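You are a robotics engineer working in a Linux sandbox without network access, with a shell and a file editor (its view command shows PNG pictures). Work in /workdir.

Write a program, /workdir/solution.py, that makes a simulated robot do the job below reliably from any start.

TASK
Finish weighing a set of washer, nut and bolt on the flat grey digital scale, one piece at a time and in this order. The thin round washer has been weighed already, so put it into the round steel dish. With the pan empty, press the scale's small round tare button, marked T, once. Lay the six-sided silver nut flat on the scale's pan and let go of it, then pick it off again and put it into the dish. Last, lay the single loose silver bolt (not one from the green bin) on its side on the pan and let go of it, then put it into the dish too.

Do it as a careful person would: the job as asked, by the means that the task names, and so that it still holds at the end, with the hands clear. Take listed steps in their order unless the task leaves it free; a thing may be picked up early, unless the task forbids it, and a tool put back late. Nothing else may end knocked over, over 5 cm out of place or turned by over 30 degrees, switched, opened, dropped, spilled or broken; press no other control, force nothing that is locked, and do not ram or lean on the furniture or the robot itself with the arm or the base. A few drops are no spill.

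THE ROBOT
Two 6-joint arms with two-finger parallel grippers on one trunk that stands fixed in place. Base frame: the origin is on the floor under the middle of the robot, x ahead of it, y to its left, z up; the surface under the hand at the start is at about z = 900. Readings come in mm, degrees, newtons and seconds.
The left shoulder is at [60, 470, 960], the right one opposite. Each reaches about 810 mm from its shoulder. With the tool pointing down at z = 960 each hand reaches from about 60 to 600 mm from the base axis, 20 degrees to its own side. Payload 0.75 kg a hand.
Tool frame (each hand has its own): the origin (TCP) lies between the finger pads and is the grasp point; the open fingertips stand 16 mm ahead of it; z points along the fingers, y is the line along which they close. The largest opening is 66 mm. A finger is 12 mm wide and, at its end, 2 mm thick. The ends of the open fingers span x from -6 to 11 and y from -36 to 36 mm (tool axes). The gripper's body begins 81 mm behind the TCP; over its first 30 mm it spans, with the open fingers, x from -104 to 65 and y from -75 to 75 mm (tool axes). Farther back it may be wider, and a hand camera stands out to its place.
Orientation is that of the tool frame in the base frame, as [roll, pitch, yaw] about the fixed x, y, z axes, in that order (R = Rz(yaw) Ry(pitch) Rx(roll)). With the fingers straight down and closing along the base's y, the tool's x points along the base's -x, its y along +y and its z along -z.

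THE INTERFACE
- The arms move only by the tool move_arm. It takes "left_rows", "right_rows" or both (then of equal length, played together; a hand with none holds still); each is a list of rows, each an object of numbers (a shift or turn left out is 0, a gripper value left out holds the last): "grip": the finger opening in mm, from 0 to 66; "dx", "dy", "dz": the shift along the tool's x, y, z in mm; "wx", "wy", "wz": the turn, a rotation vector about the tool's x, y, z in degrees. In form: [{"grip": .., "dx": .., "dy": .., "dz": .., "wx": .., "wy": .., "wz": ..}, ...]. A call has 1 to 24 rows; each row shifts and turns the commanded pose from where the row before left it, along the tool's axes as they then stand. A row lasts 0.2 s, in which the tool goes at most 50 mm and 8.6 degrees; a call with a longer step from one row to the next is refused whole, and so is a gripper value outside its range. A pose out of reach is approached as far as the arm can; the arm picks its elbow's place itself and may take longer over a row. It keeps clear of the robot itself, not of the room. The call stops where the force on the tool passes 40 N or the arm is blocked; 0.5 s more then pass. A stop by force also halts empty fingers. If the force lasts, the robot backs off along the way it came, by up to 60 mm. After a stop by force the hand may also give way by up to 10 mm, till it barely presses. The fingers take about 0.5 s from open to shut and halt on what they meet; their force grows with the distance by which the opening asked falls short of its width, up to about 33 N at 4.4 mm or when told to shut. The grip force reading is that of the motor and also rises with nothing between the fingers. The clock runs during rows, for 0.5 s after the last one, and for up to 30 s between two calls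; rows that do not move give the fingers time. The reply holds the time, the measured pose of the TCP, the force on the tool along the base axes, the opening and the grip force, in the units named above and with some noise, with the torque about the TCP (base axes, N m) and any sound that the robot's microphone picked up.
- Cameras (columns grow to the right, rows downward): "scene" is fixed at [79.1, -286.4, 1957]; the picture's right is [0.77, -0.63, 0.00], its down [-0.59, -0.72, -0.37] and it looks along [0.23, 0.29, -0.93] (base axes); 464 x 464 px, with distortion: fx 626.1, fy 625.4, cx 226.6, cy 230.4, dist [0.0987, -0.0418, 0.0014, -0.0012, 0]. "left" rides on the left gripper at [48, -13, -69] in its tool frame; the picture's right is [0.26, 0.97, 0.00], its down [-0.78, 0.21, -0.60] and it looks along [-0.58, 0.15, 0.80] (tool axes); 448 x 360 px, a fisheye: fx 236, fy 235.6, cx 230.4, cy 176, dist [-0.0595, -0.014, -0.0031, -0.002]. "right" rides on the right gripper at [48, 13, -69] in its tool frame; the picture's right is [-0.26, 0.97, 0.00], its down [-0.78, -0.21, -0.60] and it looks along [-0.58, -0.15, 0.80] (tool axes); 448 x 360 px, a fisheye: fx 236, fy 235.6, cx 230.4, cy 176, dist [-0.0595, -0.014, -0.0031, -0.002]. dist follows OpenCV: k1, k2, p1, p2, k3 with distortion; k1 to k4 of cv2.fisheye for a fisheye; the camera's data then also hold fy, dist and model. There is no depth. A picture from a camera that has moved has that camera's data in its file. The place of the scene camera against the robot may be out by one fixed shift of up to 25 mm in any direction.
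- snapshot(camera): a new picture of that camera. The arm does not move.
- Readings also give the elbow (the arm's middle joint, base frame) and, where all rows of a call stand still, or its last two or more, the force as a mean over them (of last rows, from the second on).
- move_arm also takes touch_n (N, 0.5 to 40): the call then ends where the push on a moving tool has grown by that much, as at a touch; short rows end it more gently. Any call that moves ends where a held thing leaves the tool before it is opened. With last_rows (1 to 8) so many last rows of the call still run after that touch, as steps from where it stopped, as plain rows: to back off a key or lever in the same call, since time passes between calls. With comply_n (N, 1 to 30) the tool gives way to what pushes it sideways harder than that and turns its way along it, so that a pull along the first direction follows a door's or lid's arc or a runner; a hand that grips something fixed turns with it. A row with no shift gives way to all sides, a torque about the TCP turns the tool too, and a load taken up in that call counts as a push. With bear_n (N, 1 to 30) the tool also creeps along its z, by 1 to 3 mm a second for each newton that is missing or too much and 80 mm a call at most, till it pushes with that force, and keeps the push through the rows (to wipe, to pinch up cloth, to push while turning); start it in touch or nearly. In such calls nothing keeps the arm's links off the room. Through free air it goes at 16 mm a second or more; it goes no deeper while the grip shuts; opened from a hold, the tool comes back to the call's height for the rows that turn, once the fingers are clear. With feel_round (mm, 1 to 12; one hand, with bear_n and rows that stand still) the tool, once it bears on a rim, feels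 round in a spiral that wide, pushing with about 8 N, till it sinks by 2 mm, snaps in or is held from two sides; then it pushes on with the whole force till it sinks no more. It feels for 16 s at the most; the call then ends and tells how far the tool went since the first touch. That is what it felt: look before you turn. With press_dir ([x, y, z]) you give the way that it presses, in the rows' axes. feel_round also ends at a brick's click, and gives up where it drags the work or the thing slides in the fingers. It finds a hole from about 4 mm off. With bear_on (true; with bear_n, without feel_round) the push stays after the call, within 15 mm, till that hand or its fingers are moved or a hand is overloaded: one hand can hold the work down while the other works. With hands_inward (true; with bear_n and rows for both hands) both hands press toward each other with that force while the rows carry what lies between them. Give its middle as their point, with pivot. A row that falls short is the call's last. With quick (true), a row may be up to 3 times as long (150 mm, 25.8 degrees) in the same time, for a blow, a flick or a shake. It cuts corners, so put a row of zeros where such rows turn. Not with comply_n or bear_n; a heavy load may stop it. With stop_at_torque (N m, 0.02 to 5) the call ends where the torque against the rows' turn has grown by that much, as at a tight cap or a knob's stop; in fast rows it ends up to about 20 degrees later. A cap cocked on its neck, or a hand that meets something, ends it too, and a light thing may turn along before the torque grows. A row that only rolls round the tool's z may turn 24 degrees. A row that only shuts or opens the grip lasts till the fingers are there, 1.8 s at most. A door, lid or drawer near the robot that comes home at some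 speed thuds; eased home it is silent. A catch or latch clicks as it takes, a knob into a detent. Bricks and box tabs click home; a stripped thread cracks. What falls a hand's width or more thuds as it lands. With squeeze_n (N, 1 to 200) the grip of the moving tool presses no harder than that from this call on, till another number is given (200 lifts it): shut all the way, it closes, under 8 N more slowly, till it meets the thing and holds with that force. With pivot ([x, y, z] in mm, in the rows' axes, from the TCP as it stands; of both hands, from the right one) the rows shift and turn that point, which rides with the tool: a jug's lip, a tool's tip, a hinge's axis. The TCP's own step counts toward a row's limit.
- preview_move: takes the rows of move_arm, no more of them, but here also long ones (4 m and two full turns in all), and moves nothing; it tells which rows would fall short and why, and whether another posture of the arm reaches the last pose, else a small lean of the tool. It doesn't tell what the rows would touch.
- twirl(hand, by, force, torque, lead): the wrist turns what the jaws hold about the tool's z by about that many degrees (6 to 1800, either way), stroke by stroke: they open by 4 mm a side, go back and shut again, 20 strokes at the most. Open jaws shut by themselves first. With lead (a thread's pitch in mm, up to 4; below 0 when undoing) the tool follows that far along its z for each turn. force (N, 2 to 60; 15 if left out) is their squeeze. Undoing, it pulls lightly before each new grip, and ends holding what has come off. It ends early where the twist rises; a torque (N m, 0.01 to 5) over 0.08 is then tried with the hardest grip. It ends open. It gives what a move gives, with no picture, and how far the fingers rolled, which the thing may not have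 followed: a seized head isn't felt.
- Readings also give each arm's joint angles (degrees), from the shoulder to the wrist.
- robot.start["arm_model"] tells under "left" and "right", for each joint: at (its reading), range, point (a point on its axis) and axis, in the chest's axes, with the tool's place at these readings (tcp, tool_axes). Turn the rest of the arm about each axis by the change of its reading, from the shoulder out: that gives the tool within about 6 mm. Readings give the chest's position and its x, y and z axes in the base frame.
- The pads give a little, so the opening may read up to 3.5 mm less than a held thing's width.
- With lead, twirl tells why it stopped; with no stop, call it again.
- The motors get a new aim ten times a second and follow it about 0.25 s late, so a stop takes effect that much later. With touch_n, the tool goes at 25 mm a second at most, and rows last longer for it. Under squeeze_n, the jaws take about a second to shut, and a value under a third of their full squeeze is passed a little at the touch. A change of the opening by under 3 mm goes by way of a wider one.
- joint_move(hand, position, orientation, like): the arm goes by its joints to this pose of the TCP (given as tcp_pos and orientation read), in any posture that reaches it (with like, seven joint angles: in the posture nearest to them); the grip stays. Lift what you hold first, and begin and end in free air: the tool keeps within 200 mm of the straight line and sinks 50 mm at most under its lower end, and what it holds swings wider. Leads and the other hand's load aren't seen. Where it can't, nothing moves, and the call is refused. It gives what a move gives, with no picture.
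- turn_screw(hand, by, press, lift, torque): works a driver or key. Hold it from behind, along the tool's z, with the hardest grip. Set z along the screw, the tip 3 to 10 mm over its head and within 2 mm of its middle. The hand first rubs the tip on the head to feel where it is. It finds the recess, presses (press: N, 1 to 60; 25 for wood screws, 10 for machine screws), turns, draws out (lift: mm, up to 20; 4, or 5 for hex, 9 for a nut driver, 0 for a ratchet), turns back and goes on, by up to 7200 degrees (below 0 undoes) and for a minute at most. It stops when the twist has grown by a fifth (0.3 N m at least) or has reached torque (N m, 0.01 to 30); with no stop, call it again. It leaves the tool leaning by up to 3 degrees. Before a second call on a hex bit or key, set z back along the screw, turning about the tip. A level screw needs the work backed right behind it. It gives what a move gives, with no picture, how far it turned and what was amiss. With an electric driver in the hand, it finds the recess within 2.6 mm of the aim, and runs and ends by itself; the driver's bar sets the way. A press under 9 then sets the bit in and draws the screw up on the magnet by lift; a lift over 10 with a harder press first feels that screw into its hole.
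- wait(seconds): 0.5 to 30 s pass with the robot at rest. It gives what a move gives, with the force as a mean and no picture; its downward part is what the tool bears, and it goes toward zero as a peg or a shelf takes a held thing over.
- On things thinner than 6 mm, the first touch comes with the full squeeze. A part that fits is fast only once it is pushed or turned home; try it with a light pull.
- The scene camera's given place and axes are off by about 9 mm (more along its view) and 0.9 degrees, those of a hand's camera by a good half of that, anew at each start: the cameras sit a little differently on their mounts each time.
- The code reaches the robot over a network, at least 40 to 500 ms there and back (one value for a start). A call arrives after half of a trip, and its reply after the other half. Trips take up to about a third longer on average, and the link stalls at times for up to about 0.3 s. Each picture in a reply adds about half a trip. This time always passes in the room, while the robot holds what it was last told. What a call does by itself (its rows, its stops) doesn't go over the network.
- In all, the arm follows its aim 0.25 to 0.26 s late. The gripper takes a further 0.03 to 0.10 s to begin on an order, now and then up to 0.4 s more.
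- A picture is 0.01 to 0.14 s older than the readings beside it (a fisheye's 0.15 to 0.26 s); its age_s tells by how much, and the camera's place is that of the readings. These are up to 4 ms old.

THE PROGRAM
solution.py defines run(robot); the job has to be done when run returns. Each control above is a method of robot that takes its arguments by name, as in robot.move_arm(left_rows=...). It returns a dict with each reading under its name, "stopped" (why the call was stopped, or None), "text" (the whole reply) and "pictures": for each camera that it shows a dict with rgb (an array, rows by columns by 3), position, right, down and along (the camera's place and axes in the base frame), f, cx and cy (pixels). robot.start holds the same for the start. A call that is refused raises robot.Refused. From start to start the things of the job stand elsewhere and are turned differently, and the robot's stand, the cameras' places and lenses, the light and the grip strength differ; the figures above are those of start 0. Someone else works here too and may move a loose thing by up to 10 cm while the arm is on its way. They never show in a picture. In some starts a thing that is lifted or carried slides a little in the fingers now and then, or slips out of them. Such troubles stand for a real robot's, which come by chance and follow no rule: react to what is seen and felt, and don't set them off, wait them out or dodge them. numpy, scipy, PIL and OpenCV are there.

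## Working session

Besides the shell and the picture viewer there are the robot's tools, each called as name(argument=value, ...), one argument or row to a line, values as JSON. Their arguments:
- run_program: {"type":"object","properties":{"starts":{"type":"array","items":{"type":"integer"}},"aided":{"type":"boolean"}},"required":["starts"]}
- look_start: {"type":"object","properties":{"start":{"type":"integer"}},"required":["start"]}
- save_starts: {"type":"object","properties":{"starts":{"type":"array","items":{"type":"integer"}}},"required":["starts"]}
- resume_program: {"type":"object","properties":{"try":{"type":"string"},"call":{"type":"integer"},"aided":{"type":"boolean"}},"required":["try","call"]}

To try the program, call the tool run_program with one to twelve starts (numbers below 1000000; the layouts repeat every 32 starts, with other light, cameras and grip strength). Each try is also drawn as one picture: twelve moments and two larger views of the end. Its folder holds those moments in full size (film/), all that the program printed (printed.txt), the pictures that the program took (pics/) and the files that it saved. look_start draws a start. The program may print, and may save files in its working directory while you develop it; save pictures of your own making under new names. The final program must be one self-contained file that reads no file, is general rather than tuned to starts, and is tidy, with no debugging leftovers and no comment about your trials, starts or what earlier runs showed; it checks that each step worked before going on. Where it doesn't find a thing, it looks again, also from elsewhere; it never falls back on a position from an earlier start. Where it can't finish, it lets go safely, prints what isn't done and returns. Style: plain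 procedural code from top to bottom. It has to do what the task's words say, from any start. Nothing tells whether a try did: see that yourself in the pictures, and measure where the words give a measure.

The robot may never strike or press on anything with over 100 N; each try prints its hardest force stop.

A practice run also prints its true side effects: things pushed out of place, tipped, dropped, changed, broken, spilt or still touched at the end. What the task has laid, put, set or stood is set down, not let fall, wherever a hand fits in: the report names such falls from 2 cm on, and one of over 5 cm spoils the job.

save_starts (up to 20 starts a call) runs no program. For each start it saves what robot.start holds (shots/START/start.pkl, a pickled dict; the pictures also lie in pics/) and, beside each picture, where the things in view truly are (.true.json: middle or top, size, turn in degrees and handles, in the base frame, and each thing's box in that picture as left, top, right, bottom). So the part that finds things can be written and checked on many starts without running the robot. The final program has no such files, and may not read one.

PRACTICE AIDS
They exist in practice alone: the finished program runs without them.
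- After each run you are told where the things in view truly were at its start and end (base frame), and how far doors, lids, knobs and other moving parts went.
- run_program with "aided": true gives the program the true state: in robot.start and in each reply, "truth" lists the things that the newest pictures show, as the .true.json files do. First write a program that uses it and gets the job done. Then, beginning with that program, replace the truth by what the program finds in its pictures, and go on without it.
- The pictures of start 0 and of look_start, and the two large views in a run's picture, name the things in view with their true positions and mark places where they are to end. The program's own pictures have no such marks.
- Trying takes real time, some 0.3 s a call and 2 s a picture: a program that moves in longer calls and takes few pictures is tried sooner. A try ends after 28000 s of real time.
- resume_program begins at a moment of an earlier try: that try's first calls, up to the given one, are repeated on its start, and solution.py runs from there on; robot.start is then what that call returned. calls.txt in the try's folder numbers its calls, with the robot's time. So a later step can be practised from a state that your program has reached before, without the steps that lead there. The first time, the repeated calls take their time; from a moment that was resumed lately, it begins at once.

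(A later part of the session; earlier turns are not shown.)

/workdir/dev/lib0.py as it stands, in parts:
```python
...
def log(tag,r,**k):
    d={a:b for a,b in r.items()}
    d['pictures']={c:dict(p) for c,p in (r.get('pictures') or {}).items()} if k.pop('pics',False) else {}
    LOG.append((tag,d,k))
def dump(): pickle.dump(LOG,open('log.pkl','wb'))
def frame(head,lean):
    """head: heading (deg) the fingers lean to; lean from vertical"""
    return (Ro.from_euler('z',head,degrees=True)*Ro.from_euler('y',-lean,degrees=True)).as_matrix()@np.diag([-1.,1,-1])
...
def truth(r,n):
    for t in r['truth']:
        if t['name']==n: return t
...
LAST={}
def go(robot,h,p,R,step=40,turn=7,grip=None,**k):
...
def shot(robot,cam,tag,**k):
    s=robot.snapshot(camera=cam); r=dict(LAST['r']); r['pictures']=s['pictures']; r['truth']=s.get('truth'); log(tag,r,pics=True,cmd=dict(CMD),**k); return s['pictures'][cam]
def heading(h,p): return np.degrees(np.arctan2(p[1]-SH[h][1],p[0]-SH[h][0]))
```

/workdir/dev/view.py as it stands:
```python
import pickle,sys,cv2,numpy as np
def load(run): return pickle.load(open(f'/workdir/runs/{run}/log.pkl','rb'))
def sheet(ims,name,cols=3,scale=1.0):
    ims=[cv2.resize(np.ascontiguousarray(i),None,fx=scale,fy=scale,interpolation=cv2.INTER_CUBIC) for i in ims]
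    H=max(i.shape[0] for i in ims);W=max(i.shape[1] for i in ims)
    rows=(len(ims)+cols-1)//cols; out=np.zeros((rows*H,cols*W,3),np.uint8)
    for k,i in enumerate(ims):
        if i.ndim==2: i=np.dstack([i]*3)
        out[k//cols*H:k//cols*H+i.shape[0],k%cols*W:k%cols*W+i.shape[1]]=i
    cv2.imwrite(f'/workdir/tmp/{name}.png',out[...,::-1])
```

View /workdir/tmp/a.png

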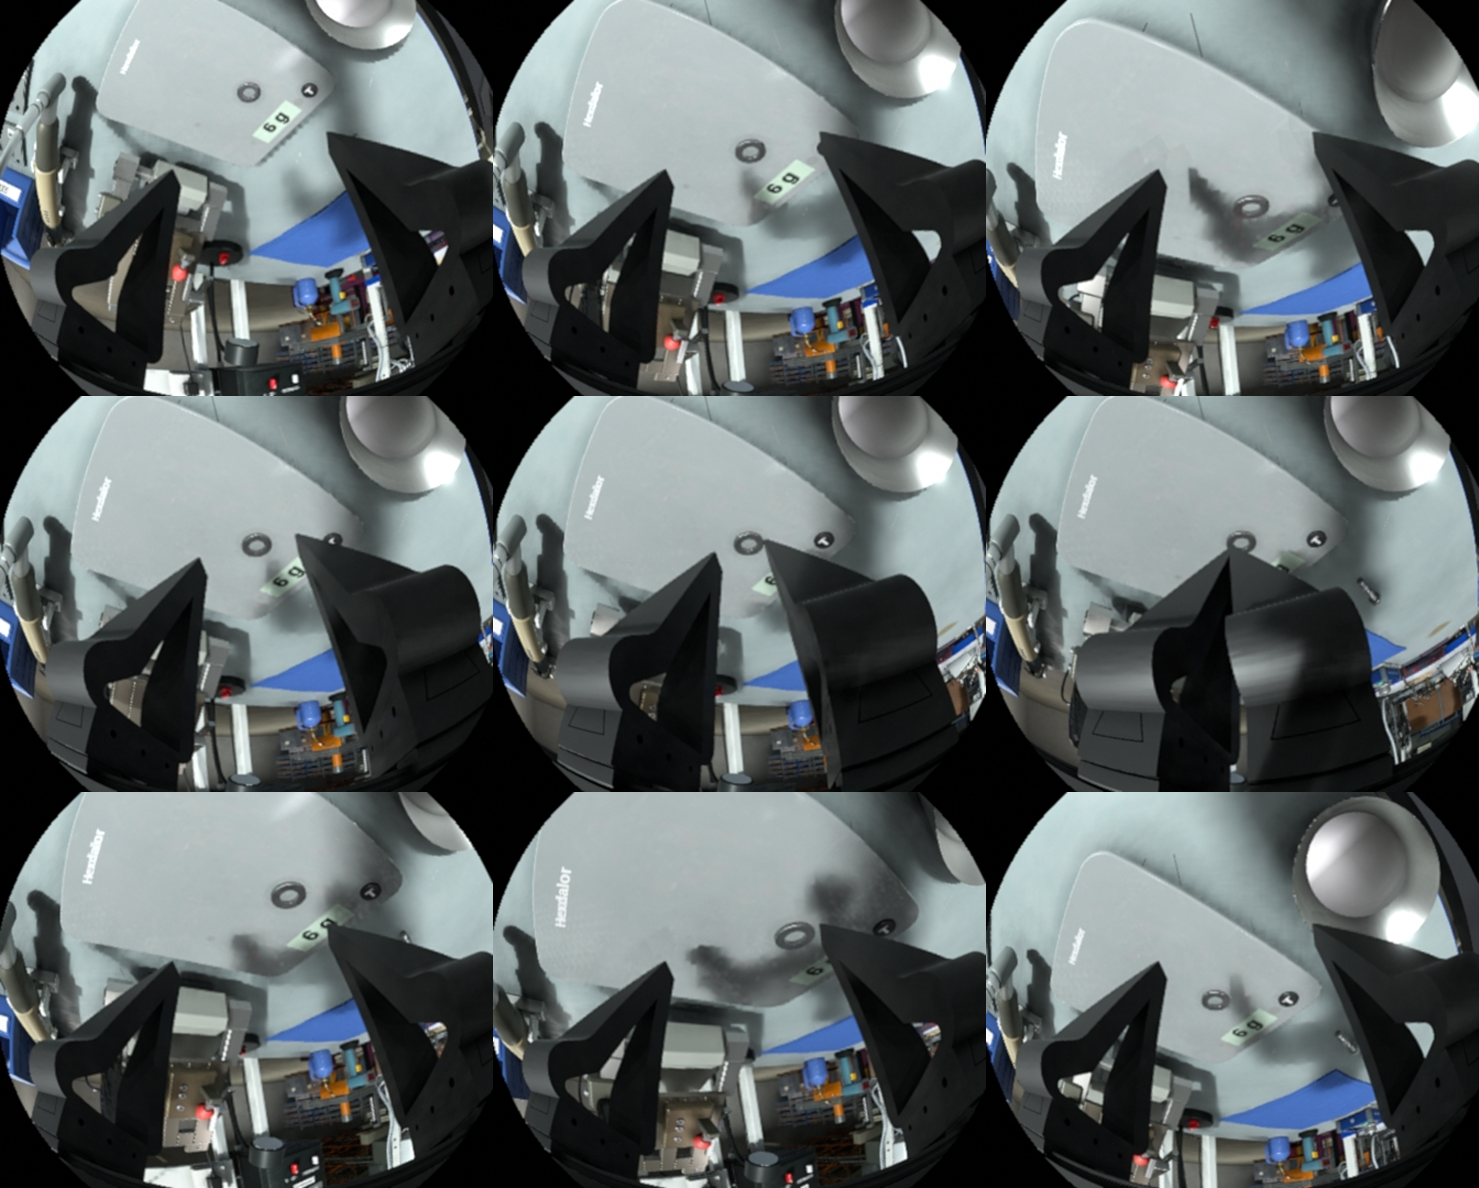

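```bash
cd /workdir/dev; cat > kin.py <<'E'
import numpy as np
from scipy.spatial.transform import Rotation as Ro
J=[0,1,3,4,5,6]
def model(start,h):
    m=start['arm_model'][h]
    ax=np.array(m['axis'])[J]; ax/=np.linalg.norm(ax,axis=1)[:,None]
    U,_,V=np.linalg.svd(np.array(m['tool_axes']).T)
    return dict(q0=np.array(m['at'])[J],pt=np.array(m['point'])[J]+start['chest position'],ax=ax,p=np.array(m['tcp'])+start['chest position'],R=U@V,rng=np.array(m['range'])[J])
def fk(m,q):
    R=np.eye(3);t=np.zeros(3);axes=[];pts=[]
    for i in range(6):
        axes.append(R@m['ax'][i]);pts.append(R@m['pt'][i]+t)
        Q=Ro.from_rotvec(m['ax'][i]*np.radians(q[i]-m['q0'][i])).as_matrix()
        t=t+R@(m['pt'][i]-Q@m['pt'][i]);R=R@Q
    p=R@m['p']+t;axes=np.array(axes)
    return p,R@m['R'],np.vstack([np.cross(axes,p-np.array(pts)).T,axes.T])
def ik(m,p,R,q):
    q=np.array(q,float)
    for _ in range(30):
        a,B,Jm=fk(m,q); e=np.r_[p-a,200*Ro.from_matrix(R@B.T).as_rotvec()]; Jm=Jm*np.r_[1,1,1,200,200,200][:,None]
        d=np.degrees(np.linalg.solve(Jm.T@Jm+1*np.eye(6),Jm.T@e)); q+=d*min(1,15/max(abs(d).max(),1e-9))
        if abs(d).max()<1e-3: break
    return q
E
python3 - <<'E'
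from view import *; from kin import *
np.set_printoptions(suppress=True,linewidth=200)
L=load('003_start2'); st=L[0][1]
for h in ['right','left']:
    m=model(st,h)
    for tag,r,k in L:
        if tag not in(h,'start') and not (tag=='scene' and r['time']<10): continue
        q=np.array(r[h+'_joint angles'])[J]; p,R,Jm=fk(m,q); Rm=Ro.from_euler('xyz',r[h+'_orientation'],degrees=True).as_matrix()
        F=np.r_[r.get(h+'_mean force',r[h+'_ft_force']),np.array(r[h+'_moment'])*1000]; tau=Jm.T@F/1000
        s=''
        if 'cmd' in k: s=(ik(m,*k['cmd'][h],q)-q).round(2), (r[h+'_tcp_pos']-k['cmd'][h][0]).round(1)
        print(tag,(p-r[h+'_tcp_pos']).round(1),np.degrees(Ro.from_matrix(R@Rm.T).as_rotvec()).round(2),'tau',tau.round(2),*s)
E
```

```text
start [ 0.   0.2 -0.6] [-0.04  0.08 -0.02] tau [ 0.24 -0.19 -0.1   0.15 -0.   -0.03]
scene [-0.1  0.2 -0.5] [ 0.04  0.05 -0.03] tau [ 0.16  0.16 -3.24  0.07 -2.48  0.04] [-0.13 -0.97  0.18 -0.1  -0.17 -0.08] [ 2.8  0.6 -2.6]
right [-0.4  0.4  0.2] [0.07 0.02 0.01] tau [-0.26 -0.54  0.53 -0.06  1.47  0.03] [ 0.53  0.29 -0.    0.01 -1.16 -1.06] [ -1.6 -11.9  -2.2]
right [-0.2  0.5 -0.3] [0.08 0.04 0.03] tau [-0.36 -2.77 -7.89 -0.08 -6.53 -0.02] [ 0.43  0.77 -5.1   0.01  1.37 -0.96] [ -1.9 -10.6 -22.3]
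right [-0.2  0.2 -0.4] [-0.01  0.08  0.03] tau [-0.4  -1.81 -7.28 -0.05 -5.51  0.02] [ 0.43  0.17 -4.14  0.01  0.91 -0.87] [ -3.3 -12.  -23. ]
right [ 0.1  0.1 -0.3] [-0.05  0.03 -0.08] tau [-0.24  4.62  4.91  0.03  2.38 -0.01] [ 0.43  1.67 -6.2   0.11  1.97 -0.96] [ -3.1 -11.8 -19.4]
right [-0.1  0.2  0.2] [ 0.03 -0.02  0.04] tau [-0.17  3.16  2.7  -0.1   1.03 -0.05] [ 0.33  1.77 -6.1   0.11  1.97 -0.66] [ -3.5 -11.1 -18.3]
right [-0.3  0.3 -0.3] [ 0.03 -0.02  0.04] tau [-0.2   1.07 -0.2  -0.08 -0.64 -0.01] [ 0.33  1.77 -6.    0.11  1.97 -0.66] [ -3.2 -11.  -17.2]
right [ 0.1  0.2 -0.6] [-0.09 -0.02 -0.01] tau [-0.41  2.14  5.71 -0.14  4.89  0.02] [ 0.47  2.98 -5.66  0.11  1.31 -0.76] [ -3.3 -14.   -2.9]
right [-0.6  0.3 -0.1] [-0.02  0.07 -0.05] tau [ 0.33 -0.83 -6.33  0.17 -4.33  0.07] [ 0.15 -0.02 -2.58  0.11 -0.17 -0.87] [ -4.7  -9.3 -17.3]
right [-0.4  0.3  0.3] [ 0.04 -0.02  0.05] tau [ 0.52  2.94  7.22  0.04  4.8  -0.07] [ 0.28  2.44 -4.24  0.01  0.65 -0.77] [ -5.8 -12.2  -2.7]
right [-0.4  0.5 -0.4] [-0.06  0.03  0.07] tau [ 0.12 -3.66 -3.43 -0.01 -1.17 -0.03] [ 0.28  2.24 -3.39 -0.09  0.39 -0.67] [ -5.  -11.1   1.5]
right [-0.4 -0.1 -0.7] [-0.01  0.12 -0.01] tau [ 1.82  2.2   5.63 -0.19  4.12 -0.07] [ 0.41  2.91 -5.59 -0.15  1.58 -0.03] [ -5.9 -12.5  -3.6]
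right [-0.2  0.5 -0.3] [ 0.04 -0.01  0.01] tau [-1.25  0.71  3.33  0.04  2.91  0.03] [ 0.46  2.8  -5.27  0.06  1.36 -1.2 ] [ -4.1 -14.3  -3.4]
right [-0.5  0.2 -0.2] [0.05 0.01 0.04] tau [-0.25  3.99  7.81 -0.18  5.74  0.04] [ 0.44  3.18 -5.94  0.    2.   -0.86] [ -2.7 -12.5  -1.7]
right [-0.5  0.4  0.2] [0.05 0.01 0.04] tau [-0.09  0.94  2.03 -0.11  2.71  0.08] [ 0.44 -0.83  0.    0.    0.16 -0.86] [ -2.3 -12.  -16.1]
right [0.4 0.2 0.1] [ 0.04 -0.01 -0.02] tau [-0.2  -0.92  0.1   0.02  1.05  0.01] [ 3.8  -0.53  0.   -0.1   8.99 -0.86] [ 34.6 -12.7 -16.8]
start [ 0.   0.6 -0.1] [-0.01  0.06  0.05] tau [ 0.08 -0.05 -0.06  0.04 -0.01 -0.  ]
scene [-0.4  0.3 -0.1] [0.05 0.05 0.12] tau [ 0.17  0.3  -0.3   0.12 -0.52  0.05] [ 0.56 -0.56 -0.21 -0.11 -0.07  0.41] [ 1.2  1.7 -3.3]
left [-0.3  0.3  0.1] [-0.06 -0.   -0.09] tau [-0.46  0.45  1.48 -0.09  2.23 -0.01] [ 0.46  0.22  0.    0.09 -1.28 -0.93] [-2.4 11.5 -3.1]
left [-0.2  0.2  0.4] [-0.05 -0.01  0.07] tau [-0.48 -2.51 -7.3  -0.05 -6.03  0.04] [ 0.46  1.19 -5.7   0.09  1.65 -1.03] [ -2.1  11.  -22.2]
left [-0.1  0.2  0.1] [-0.05 -0.02  0.01] tau [-0.24 -1.57 -6.66  0.02 -5.1   0.03] [ 0.36  0.57 -4.68  0.19  1.26 -1.03] [ -4.   12.2 -22.6]
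left [-0.2  0.5 -0.2] [ 0.04  0.04 -0.03] tau [ 0.26  4.54  5.11 -0.    2.66  0.01] [ 0.36  2.19 -6.9  -0.01  2.35 -0.63] [ -4.3  11.4 -18.2]
left [-0.4  0.3 -0.1] [ 0.04  0.04 -0.05] tau [-0.25  0.16 -1.45 -0.03 -1.49 -0.02] [ 0.36  2.19 -6.8   0.09  2.35 -0.63] [ -3.7  11.6 -17.7]
left [-0.2  0.1  0.8] [-0.12 -0.08 -0.03] tau [ 0.2  -0.16 -2.14  0.01 -1.94  0.02] [ 0.36  2.29 -6.8  -0.01  2.45 -0.63] [ -4.   11.4 -17.4]
left [ 0.1  0.6 -0.3] [0.06 0.01 0.07] tau [ 0.24 -0.66 -5.9   0.14 -4.08 -0.  ] [ 0.18  0.06 -3.08  0.29  0.17 -0.93] [ -5.3   9.7 -19.2]
left [ 0.6  0.4 -0.1] [ 0.   -0.09  0.07] tau [-0.47  3.64  7.37 -0.09  5.38  0.03] [ 0.49  3.41 -7.06  0.19  2.7  -0.73] [-3.3 13.6 -6.3]
left [-0.5 -0.2  0.7] [ 0.   -0.07 -0.04] tau [ 0.12 -1.33 -6.55  0.07 -4.84  0.03] [ 0.41  0.63 -4.68 -0.01  1.4  -0.63] [ -3.6  11.7 -23.9]
left [0.1 0.6 0. ] [-0.01 -0.06  0.06] tau [ 0.07 -1.85 -4.68 -0.01 -2.82 -0.01] [ 0.51  1.32 -4.21 -0.01  1.24 -0.63] [ -4.   12.3 -12.8]
left [ 0.1  0.4 -0.5] [-0.01  0.06  0.11] tau [-1.73  3.16  7.09  0.35  4.96  0.06] [ 0.59  2.89 -5.81  0.05  1.62 -1.38] [-4.1 14.8 -5.5]
left [-0.3  0.2 -0.5] [ 0.    0.06 -0.01] tau [ 1.07  0.32  2.71 -0.06  2.42 -0.05] [ 0.54  3.2  -6.44 -0.48  2.23  0.23] [-5.9 13.3 -5.2]
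left [-0.4  0.   0.4] [-0.03 -0.04 -0.02] tau [-0.04  3.27  7.07  0.04  5.29 -0.01] [ 0.46  3.81 -7.44 -0.41  2.79 -0.43] [-5.  13.3 -4.5]
left [-0.1  0.3  0.4] [-0.07  0.01 -0.09] tau [-0.16  0.4   1.45 -0.04  2.22 -0.04] [ 0.46 -0.81 -0.   -0.41  0.04 -0.53] [ -3.9  11.1 -16.2]
left [ 0.1  0.3 -0.5] [-0.   0.1 -0. ] tau [-0.34 -1.26 -0.52  0.01  0.19 -0.09] [ 3.62 -0.41 -0.   -0.4   8.87 -0.83] [ 32.2  11.4 -15.2]
```

```bash
cd /workdir/dev; cat > cam.py <<'E'
import numpy as np,cv2
from scipy.spatial.transform import Rotation as Ro
def campose(c):
    U,_,V=np.linalg.svd(np.array([c['right'],c['down'],c['along']],float).T)
    return np.array(c['position'],float),U@V
def lens(c,Q):
    k=c['dist']
    if c['model']=='fisheye':
        r=np.hypot(Q[...,0],Q[...,1])+1e-9; th=np.arctan2(r,Q[...,2]); t2=th*th
        s=th*(1+t2*(k[0]+t2*(k[1]+t2*(k[2]+t2*k[3]))))/r
        s=np.where(th>1.35,1e3/r,s); x,y=Q[...,0]*s,Q[...,1]*s
    else:
        a,b=Q[...,0]/Q[...,2],Q[...,1]/Q[...,2]; r2=a*a+b*b; s=1+r2*(k[0]+r2*(k[1]+r2*k[4]))
        x=a*s+2*k[2]*a*b+k[3]*(r2+2*a*a); y=b*s+k[2]*(r2+2*b*b)+2*k[3]*a*b
    return np.stack([c['cx']+c['f']*x,c['cy']+c['fy']*y],-1)
def proj(c,pose,P): return lens(c,(P-pose[0])@pose[1])
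def ortho(c,pose,x0,x1,y0,y1,z,res):
    X,Y=np.meshgrid(np.arange(x0,x1,res),np.arange(y0,y1,res),indexing='ij')
    uv=proj(c,pose,np.stack([X,Y,np.full_like(X,z)],-1)).astype(np.float32)
    return cv2.remap(c['rgb'],uv[...,0],uv[...,1],cv2.INTER_CUBIC)
E
python3 - <<'E'
from view import *; from cam import *
L=load('003_start2')
ims=[]
for h,idx in [('right',[0,1,12]),('left',[0,1,12])]:
    E=[e for e in L if e[0]==h]
    for i in idx:
        c=E[i][1]['pictures'][h]; o=ortho(c,campose(c),360,600,-140,140,918.,0.55)
        f=lambda x,y:(int((y+140)/.55),int((x-360)/.55))
        cv2.rectangle(o,f(395,-110),f(565,110),(255,0,0),1); cv2.circle(o,f(463,36),22,(255,0,0),1);cv2.circle(o,f(425,86),14,(255,0,0),1)
        ims.append(o)
sheet(ims,'a',3,1)
E
```

```text
(no output)
```

View /workdir/tmp/a.png

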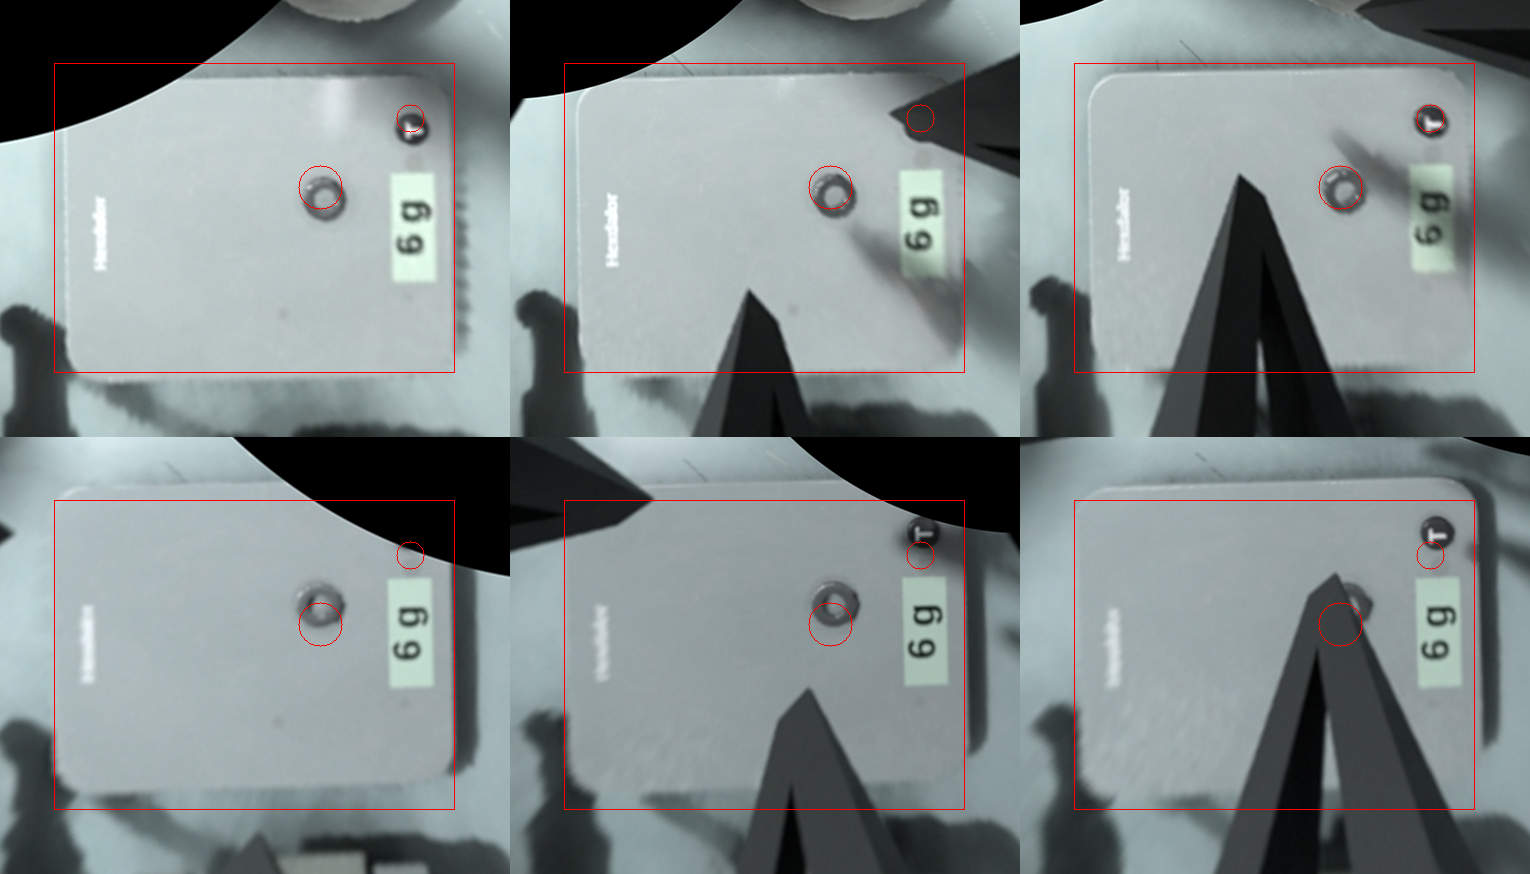

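```bash
cd /workdir/dev; python3 - <<'E'
from view import *; from cam import *
import pickle
L=load('003_start2')
ims=[]
def chroma(rgb):
    f=rgb.astype(np.float32)+6; g=np.log(f[...,1]/f[...,0]); 
    return np.clip((g-np.median(g[100:260,120:330]))*900+128,0,255).astype(np.uint8)
for h,idx in [('right',[1]),('left',[1])]:
    E=[e for e in L if e[0]==h]
    for i in idx:
        ims.append(chroma(E[i][1]['pictures'][h]['rgb']))
for i,h in [(6,'scene'),(11,'scene'),(9,'left'),(2,'right')]:
    ims.append(chroma(pickle.load(open(f'../shots/{i}/start.pkl','rb'))['pictures'][h]['rgb']))
sheet(ims,'a',3,1.1)
E
```

```text
(no output)
```

View /workdir/tmp/a.png

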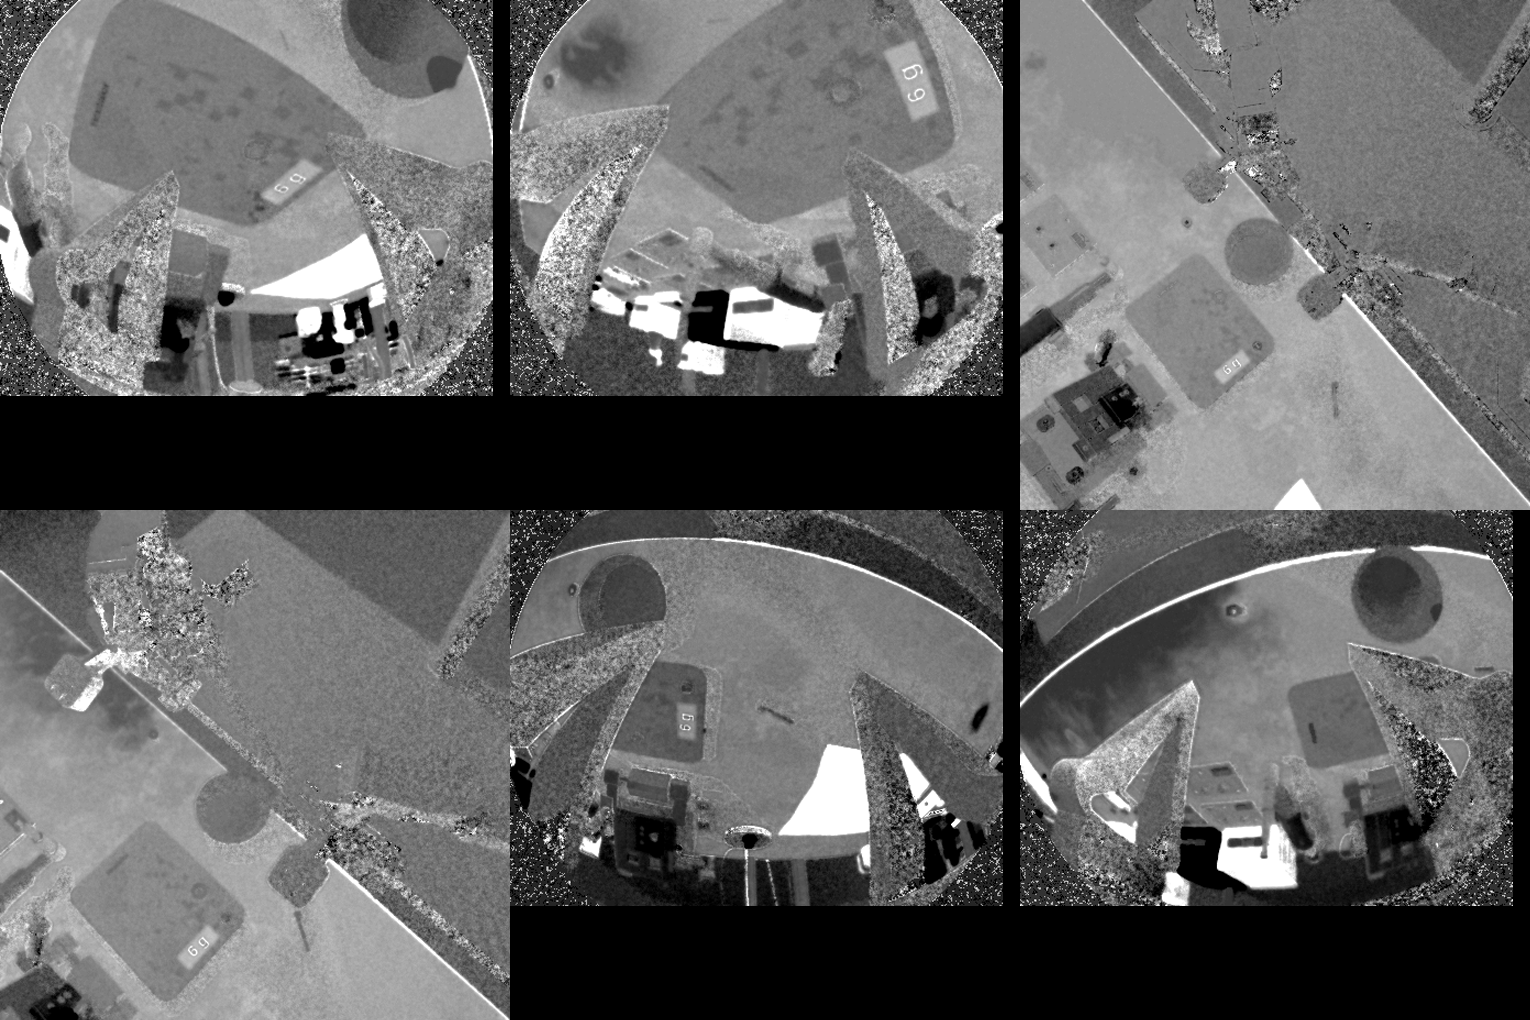

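```bash
cd /workdir/dev; cat > sfit.py <<'E'
from cam import *
from scipy.optimize import least_squares
from scipy.ndimage import map_coordinates
def feats(c):
    f=cv2.GaussianBlur(c['rgb'].astype(np.float32),(0,0),0.6)+4
    return dict(g=np.log(f[...,1]/f[...,0]),l=np.log(f.mean(2)),bad=cv2.dilate(((f.mean(2)<45)|(f.max(2)>257)).astype(np.uint8),np.ones((3,3),np.uint8)))
def rrect(a,b,r,step):
    P=[];N=[]
    for k,(s,t) in enumerate([(1,1),(-1,1),(-1,-1),(1,-1)]):
        if r>0:
            for an in np.radians(np.linspace(0,90,int(r*1.57/step)+3)[1:-1]+90*k):
                n=np.array([np.cos(an),np.sin(an)]);P.append([s*(a-r),t*(b-r)]+r*n);N.append(n)
    m=max(r,2.5)
    for s in(1,-1):
        for u in np.linspace(-(b-m),b-m,int(2*(b-m)/step)+1):P.append([s*a,u]);N.append([s,0])
        for u in np.linspace(-(a-m),a-m,int(2*(a-m)/step)+1):P.append([u,s*b]);N.append([0,s])
    return np.c_[np.array(P),np.zeros(len(P))],np.c_[np.array(N),np.zeros(len(P))]
DIM=dict(a=85,b=110,r=18,zt=-1.,zb=-16.,da=30,db=12,dy=88,dx=0,br=9,bz=2.5,bx=-55,by=86)
def model(D,C):
    P,N=rrect(85,110,18,5);side=((C-P)*N).sum(1)>0
    P=P+N*[D['a']-85,D['b']-110,0]-N*(D['r']-18)*(abs(N[:,0])+abs(N[:,1])-1)[:,None]
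    P[:,2]=np.where(side,D['zb'],D['zt'])
    Q,M=rrect(30,12,0,3);Q=Q+M*[D['da']-30,D['db']-12,0]+[D['dx'],D['dy'],0]
    an=np.linspace(0,2*np.pi,16,endpoint=False);K=np.c_[np.cos(an),np.sin(an),0*an];B=K*D['br']+[D['bx'],D['by'],0];B[:,2]=np.where(((C-B)*K).sum(1)>0,0,D['bz'])
    return np.vstack([P,Q,B]),np.vstack([N,M,K]),np.r_[np.zeros(len(P)),np.ones(len(Q)),2*np.ones(len(B))].astype(int)
def measure(c,F,pose,P,N,kind,reach):
    T=np.cross([0,0,1.],N);u=proj(c,pose,P);t=proj(c,pose,P+T*.5)-u;t/=np.linalg.norm(t,axis=1)[:,None]+1e-9
    n=np.c_[t[:,1],-t[:,0]];n*=np.sign(((proj(c,pose,P+N*.5)-u)*n).sum(1))[:,None]
    s=np.arange(-reach-3,reach+3.01,.5);uv=u[:,None,None]+s[None,:,None,None]*n[:,None,None]+np.array([-1.5,0,1.5])[None,None,:,None]*t[:,None,None]
    sm=lambda im,o=1,cv=0:map_coordinates(im,[uv[...,1],uv[...,0]],order=o,cval=cv)
    g=sm(F['g']).mean(2);l=sm(F['l']).mean(2);bad=sm(F['bad'],0,1).max(2)
    pr=np.where((kind==0)[:,None],g/.07,np.where((kind==1)[:,None],-g/.07,l/.8))
    k=np.arange(-6,7)*.5;k=k*np.exp(-k*k/2/1.2**2);k/=k[k>0].sum()
    from scipy.ndimage import correlate1d,maximum_filter1d
    d=correlate1d(pr,k,axis=1);d[(maximum_filter1d(bad,9,axis=1)>0)&(kind<2)[:,None]]=-9;d[:,:6]=-9;d[:,-6:]=-9
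    i=np.clip(np.argmax(np.minimum(d,9)-0.2*(s/reach)**2,1),1,len(s)-2);r=np.arange(len(P));a,b,e=d[r,i-1],d[r,i],d[r,i+1]
    ok=(b>.3)&(b<2)&(a>-5)&(e>-5)
    off=s[i]+.5*np.clip(.5*(a-e)/(a-2*b+e-1e-9),-1,1)
    return u+n*off[:,None],n,ok
def moved(pose,x): return pose[0]+x[:3],Ro.from_rotvec(x[3:]/150).as_matrix()@pose[1]
def fit(c,pose,D=DIM,reaches=(22,14,8,4,3)):
    F=feats(c)
    for reach in reaches:
        P,N,kind=model(D,pose[0]);u,n,ok=measure(c,F,pose,P,N,kind,reach)
        f=lambda x:np.r_[((proj(c,moved(pose,x),P[ok])-u[ok])*n[ok]).sum(1),x/20]
        s=least_squares(f,np.zeros(6),loss='cauchy',f_scale=reach/6);pose=moved(pose,s.x)
    return pose,(u,n,ok,kind),s.fun[:-6]
E
python3 - <<'E'
from view import *; from sfit import *
np.set_printoptions(suppress=True,linewidth=200)
L=load('003_start2');S=np.array([480,0,918.])
V=[]
for tag,r,k in L:
    if tag in('left','right'):
        c=r['pictures'][tag];p0=campose(c);p,m,res=fit(c,(p0[0]-S,p0[1]));V.append((tag,r,c,p,m))
keys=['r','zt','zb','da','db','dy','dx','br','bz']
def f(x):
    D=dict(DIM);D.update(zip(keys,x));out=[]
    for i,(tag,r,c,p,(u,n,ok,kind)) in enumerate(V):
        P,N,_=model(D,p[0]);out.append(((proj(c,moved(p,x[len(keys)+6*i:][:6]),P[ok])-u[ok])*n[ok]).sum(1))
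    return np.concatenate(out)
s=least_squares(f,np.r_[[DIM[k] for k in keys],np.zeros(6*len(V))],loss='cauchy',f_scale=.4,max_nfev=25)
D=dict(DIM);D.update(zip(keys,s.x.round(2)));print(D,np.median(abs(s.fun)))
out=[];ims=[]
for i,(tag,r,c,p,m) in enumerate(V):
    p,m,res=fit(c,p,D,(3,2));p0=campose(c);dR=p[1]@p0[1].T;tcp=np.array(r[tag+'_tcp_pos'])
    print(tag,m[2].sum(),np.median(abs(res)).round(2),'cam',(p[0]+S-p0[0]).round(1),'rot',np.degrees(Ro.from_matrix(dR).as_rotvec()).round(2),'tcp',(p[0]+S+dR@(tcp-p0[0])-tcp).round(1))
    out.append((tag,r,p))
    if i in (1,9,17):
        im=cv2.resize(c['rgb'],None,fx=2,fy=2);
        for q in proj(c,p,model(D,p[0])[0])[m[2]]: cv2.circle(im,tuple((q*2+.5).round().astype(int)),1,(255,0,0),-1)
        ims.append(im[:500])
sheet(ims,'a',2,.85)
pickle.dump(out,open('../tmp/poses.pkl','wb'))
E
```

```text
{'a': 85, 'b': 110, 'r': np.float64(21.57), 'zt': np.float64(-1.42), 'zb': np.float64(-4.38), 'da': np.float64(30.54), 'db': np.float64(12.54), 'dy': np.float64(85.76), 'dx': np.float64(0.28), 'br': np.float64(8.62), 'bz': np.float64(1.15), 'bx': -55, 'by': 86} 0.23686546585313467
right 198 0.21 cam [-7.7 -3.6  4.5] rot [ 0.32  0.41 -0.81] tcp [-7.4 -4.   4.4]
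right 178 0.23 cam [-7.5 -3.5  4.8] rot [ 0.28  0.5  -1.05] tcp [-7.2 -4.1  4.6]
right 155 0.3 cam [-7.6 -3.9  5. ] rot [ 0.19  0.5  -0.9 ] tcp [-7.3 -4.5  4.7]
right 164 0.22 cam [-7.6 -3.5  4.4] rot [ 0.3   0.41 -1.07] tcp [-7.2 -4.2  4.3]
right 147 0.2 cam [-7.7 -2.9  4.8] rot [ 0.17  0.43 -1.08] tcp [-7.3 -3.7  4.5]
right 136 0.18 cam [-7.5 -2.8  5. ] rot [ 0.04  0.56 -1.08] tcp [-7.1 -3.7  4.6]
right 182 0.28 cam [-7.4 -5.7  4.3] rot [ 0.49  0.66 -0.73] tcp [-7.2 -5.9  4.1]
right 148 0.24 cam [-7.6 -3.5  4.9] rot [ 0.37  0.72 -0.92] tcp [-7.5 -4.1  4.5]
right 176 0.34 cam [-7.3 -4.9  3.6] rot [ 0.47  0.76 -0.71] tcp [-7.2 -5.3  3.2]
right 134 0.33 cam [-7.9 -4.4  3.8] rot [ 0.37  0.74 -0.92] tcp [-7.6 -5.1  3.4]
right 161 0.2 cam [-5.  -6.4  4.2] rot [ 0.04  0.94 -0.89] tcp [-4.6 -6.9  3.7]
right 159 0.21 cam [-8.3 -1.9  3.1] rot [ 0.76  0.53 -0.6 ] tcp [-8.5 -2.2  2.6]
right 194 0.22 cam [-6.6 -4.4  5.6] rot [ 0.34  0.38 -0.84] tcp [-6.4 -4.7  5.6]
right 205 0.2 cam [-7.  -1.5  6.1] rot [-0.13  0.31 -1.05] tcp [-6.6 -2.4  5.7]
right 199 0.21 cam [-7.  -1.5  5.8] rot [-0.13  0.3  -1.08] tcp [-6.6 -2.4  5.5]
left 139 0.25 cam [ 8.3 -2.5 -3.5] rot [ 1.36 -1.08 -1.37] tcp [ 8.1 -2.5 -3.6]
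left 147 0.25 cam [11.6 -4.3  0.1] rot [ 1.54 -0.15 -1.24] tcp [10.8 -4.  -1. ]
left 143 0.22 cam [11.5 -3.5  0.1] rot [ 1.35 -0.14 -1.36] tcp [10.6 -3.5 -0.9]
left 145 0.21 cam [11.2 -4.  -0.7] rot [ 1.51 -0.38 -1.35] tcp [10.5 -3.8 -1.5]
left 132 0.19 cam [11.6 -4.3  0. ] rot [ 1.67 -0.21 -1.34] tcp [10.7 -4.  -1.1]
left 115 0.22 cam [11.2 -4.7 -1.5] rot [ 1.96 -0.53 -1.43] tcp [10.5 -4.2 -2.6]
left 158 0.25 cam [11.4 -3.5  2.1] rot [ 1.62 -0.03 -1.28] tcp [10.4 -3.4  0.8]
left 92 0.21 cam [11.8 -6.5  2.7] rot [ 1.92  0.19 -0.69] tcp [11.  -5.7  0.8]
left 112 0.24 cam [12.4 -3.8  2.2] rot [ 1.51  0.16 -0.9 ] tcp [11.5 -3.7  0.8]
left 94 0.32 cam [10.9 -4.3  3.4] rot [ 1.56  0.23 -0.78] tcp [10.1 -4.   1.8]
left 124 0.26 cam [12.9  0.3  2.2] rot [ 2.    0.13 -0.44] tcp [12.7  1.   1.4]
left 67 0.21 cam [ 11.1 -10.2   7.4] rot [ 1.88  1.55 -0.21] tcp [ 9.8 -9.1  4.3]
left 183 0.25 cam [11.8 -4.7 -0.2] rot [ 1.3   0.09 -1.24] tcp [10.8 -4.2 -1.2]
left 190 0.22 cam [10.8 -4.7 -1.2] rot [ 1.37 -0.11 -1.16] tcp [10.1 -4.1 -2.1]
left 188 0.24 cam [11.4 -3.9 -1.4] rot [ 1.3   0.08 -1.25] tcp [10.5 -3.4 -2.4]
```

```bash
cd /workdir/dev; python3 - <<'E'
from view import *; from cam import *
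L=load('003_start2')
ims=[]
for h in ['right','left']:
    E=[e for e in L if e[0]==h]
    for i in [2,3,5]:
        r=E[i][1];c=r['pictures'][h];g=r[h+'_opening']
        R=Ro.from_euler('xyz',r[h+'_orientation'],degrees=True).as_matrix();p=np.array(r[h+'_tcp_pos'])
        im=(255*(c['rgb']/255.)**.5).astype(np.uint8)
        x0=140 if h=='right' else 130
        k=3.9;im=cv2.resize(im[105:205,x0:x0+190],None,fx=k,fy=k,interpolation=cv2.INTER_CUBIC)
        for s in(1,-1):
            for x in(-6,6):
                u=proj(c,campose(c),p+R@[x,s*g/2,16]);cv2.circle(im,tuple(((u-[x0,105]+.5)*k).round().astype(int)),2,(255,0,0),-1)
        ims.append(im)
sheet([ims[i] for i in [0,3,1,4,2,5]],'a',2,1)
E
```

```text
(no output)
```

View /workdir/tmp/a.png

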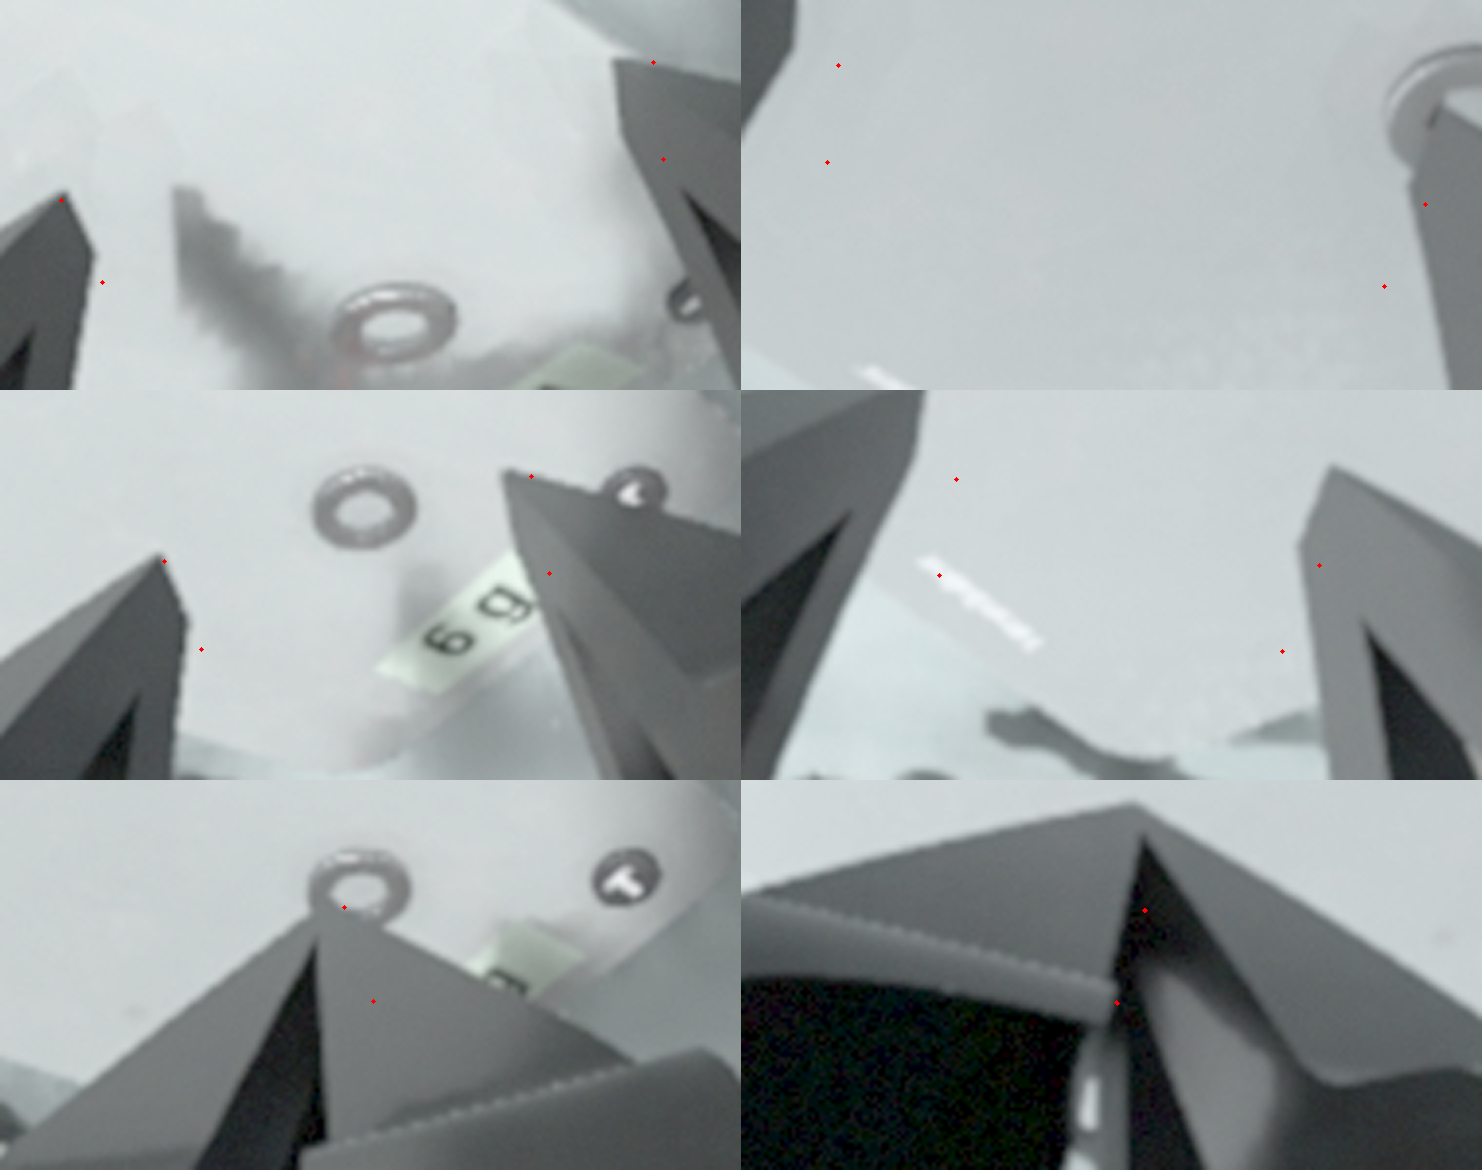

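```bash
cd /workdir; cat dev/lib0.py dev/kin.py > solution.py; cat >> solution.py <<'E'
def run(robot):
    r=robot.start; log('start',r,pics=True)
    S=np.array(truth(r,'digital scale')['centre'])
    park={'left':[330,400,1080],'right':[330,-400,1080]}
    for h in park:
        go(robot,h,park[h],frame(heading(h,park[h]),0))
    shot(robot,'scene','scene')
    rng=np.random.default_rng(1)
    for h in ['right','left']:
        m=model(r,h); q=np.array(LAST['r'][h+'_joint angles'])[J]; sg=1 if h=='left' else -1
        todo=[(-70,0,1030,0,25,66),(-70,0,1030,0,25,40),(-70,0,1030,0,25,15),(-60,0,980,0,35,66),(-60,40*sg,1000,45,25,66),(-60,40*sg,1000,-45,25,66),
              (-90,70*sg,1030,0,0,66),(-90,70*sg,1030,60,0,66),(-90,70*sg,1030,-60,0,66),(-90,70*sg,1030,-120,0,66),(-110,90*sg,1030,-170,0,66),(-110,90*sg,1030,0,0,66),(-110,90*sg,1030,110,0,66),(-110,90*sg,1030,165,0,66),(-110,90*sg,1030,60,0,66),(-130,150*sg,1050,0,15,66),(-60,200*sg,1050,-40*sg,25,66),(-160,120*sg,980,20*sg,25,66)]
        for (dx,dy,z,dh,lean,g) in todo:
            p=np.array([S[0]+dx,S[1]+dy,z]); R=frame(heading(h,p)+dh,lean)
            q1=ik(m,p,R,q)
            if q1[2]<22 or np.linalg.norm(fk(m,q1)[0]-p)>1 or (q1<m['rng'][:,0]+3).any() or (q1>m['rng'][:,1]-3).any(): print('skip',h,dx,dy,dh,q1.round()); continue
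            q=q1
            r1=go(robot,h,p,R,grip=g); r1=LAST['r']=robot.wait(seconds=0.5)
            shot(robot,h,h)
        go(robot,h,park[h],frame(heading(h,park[h]),0))
    dump()
E
```

```text
(no output)
```

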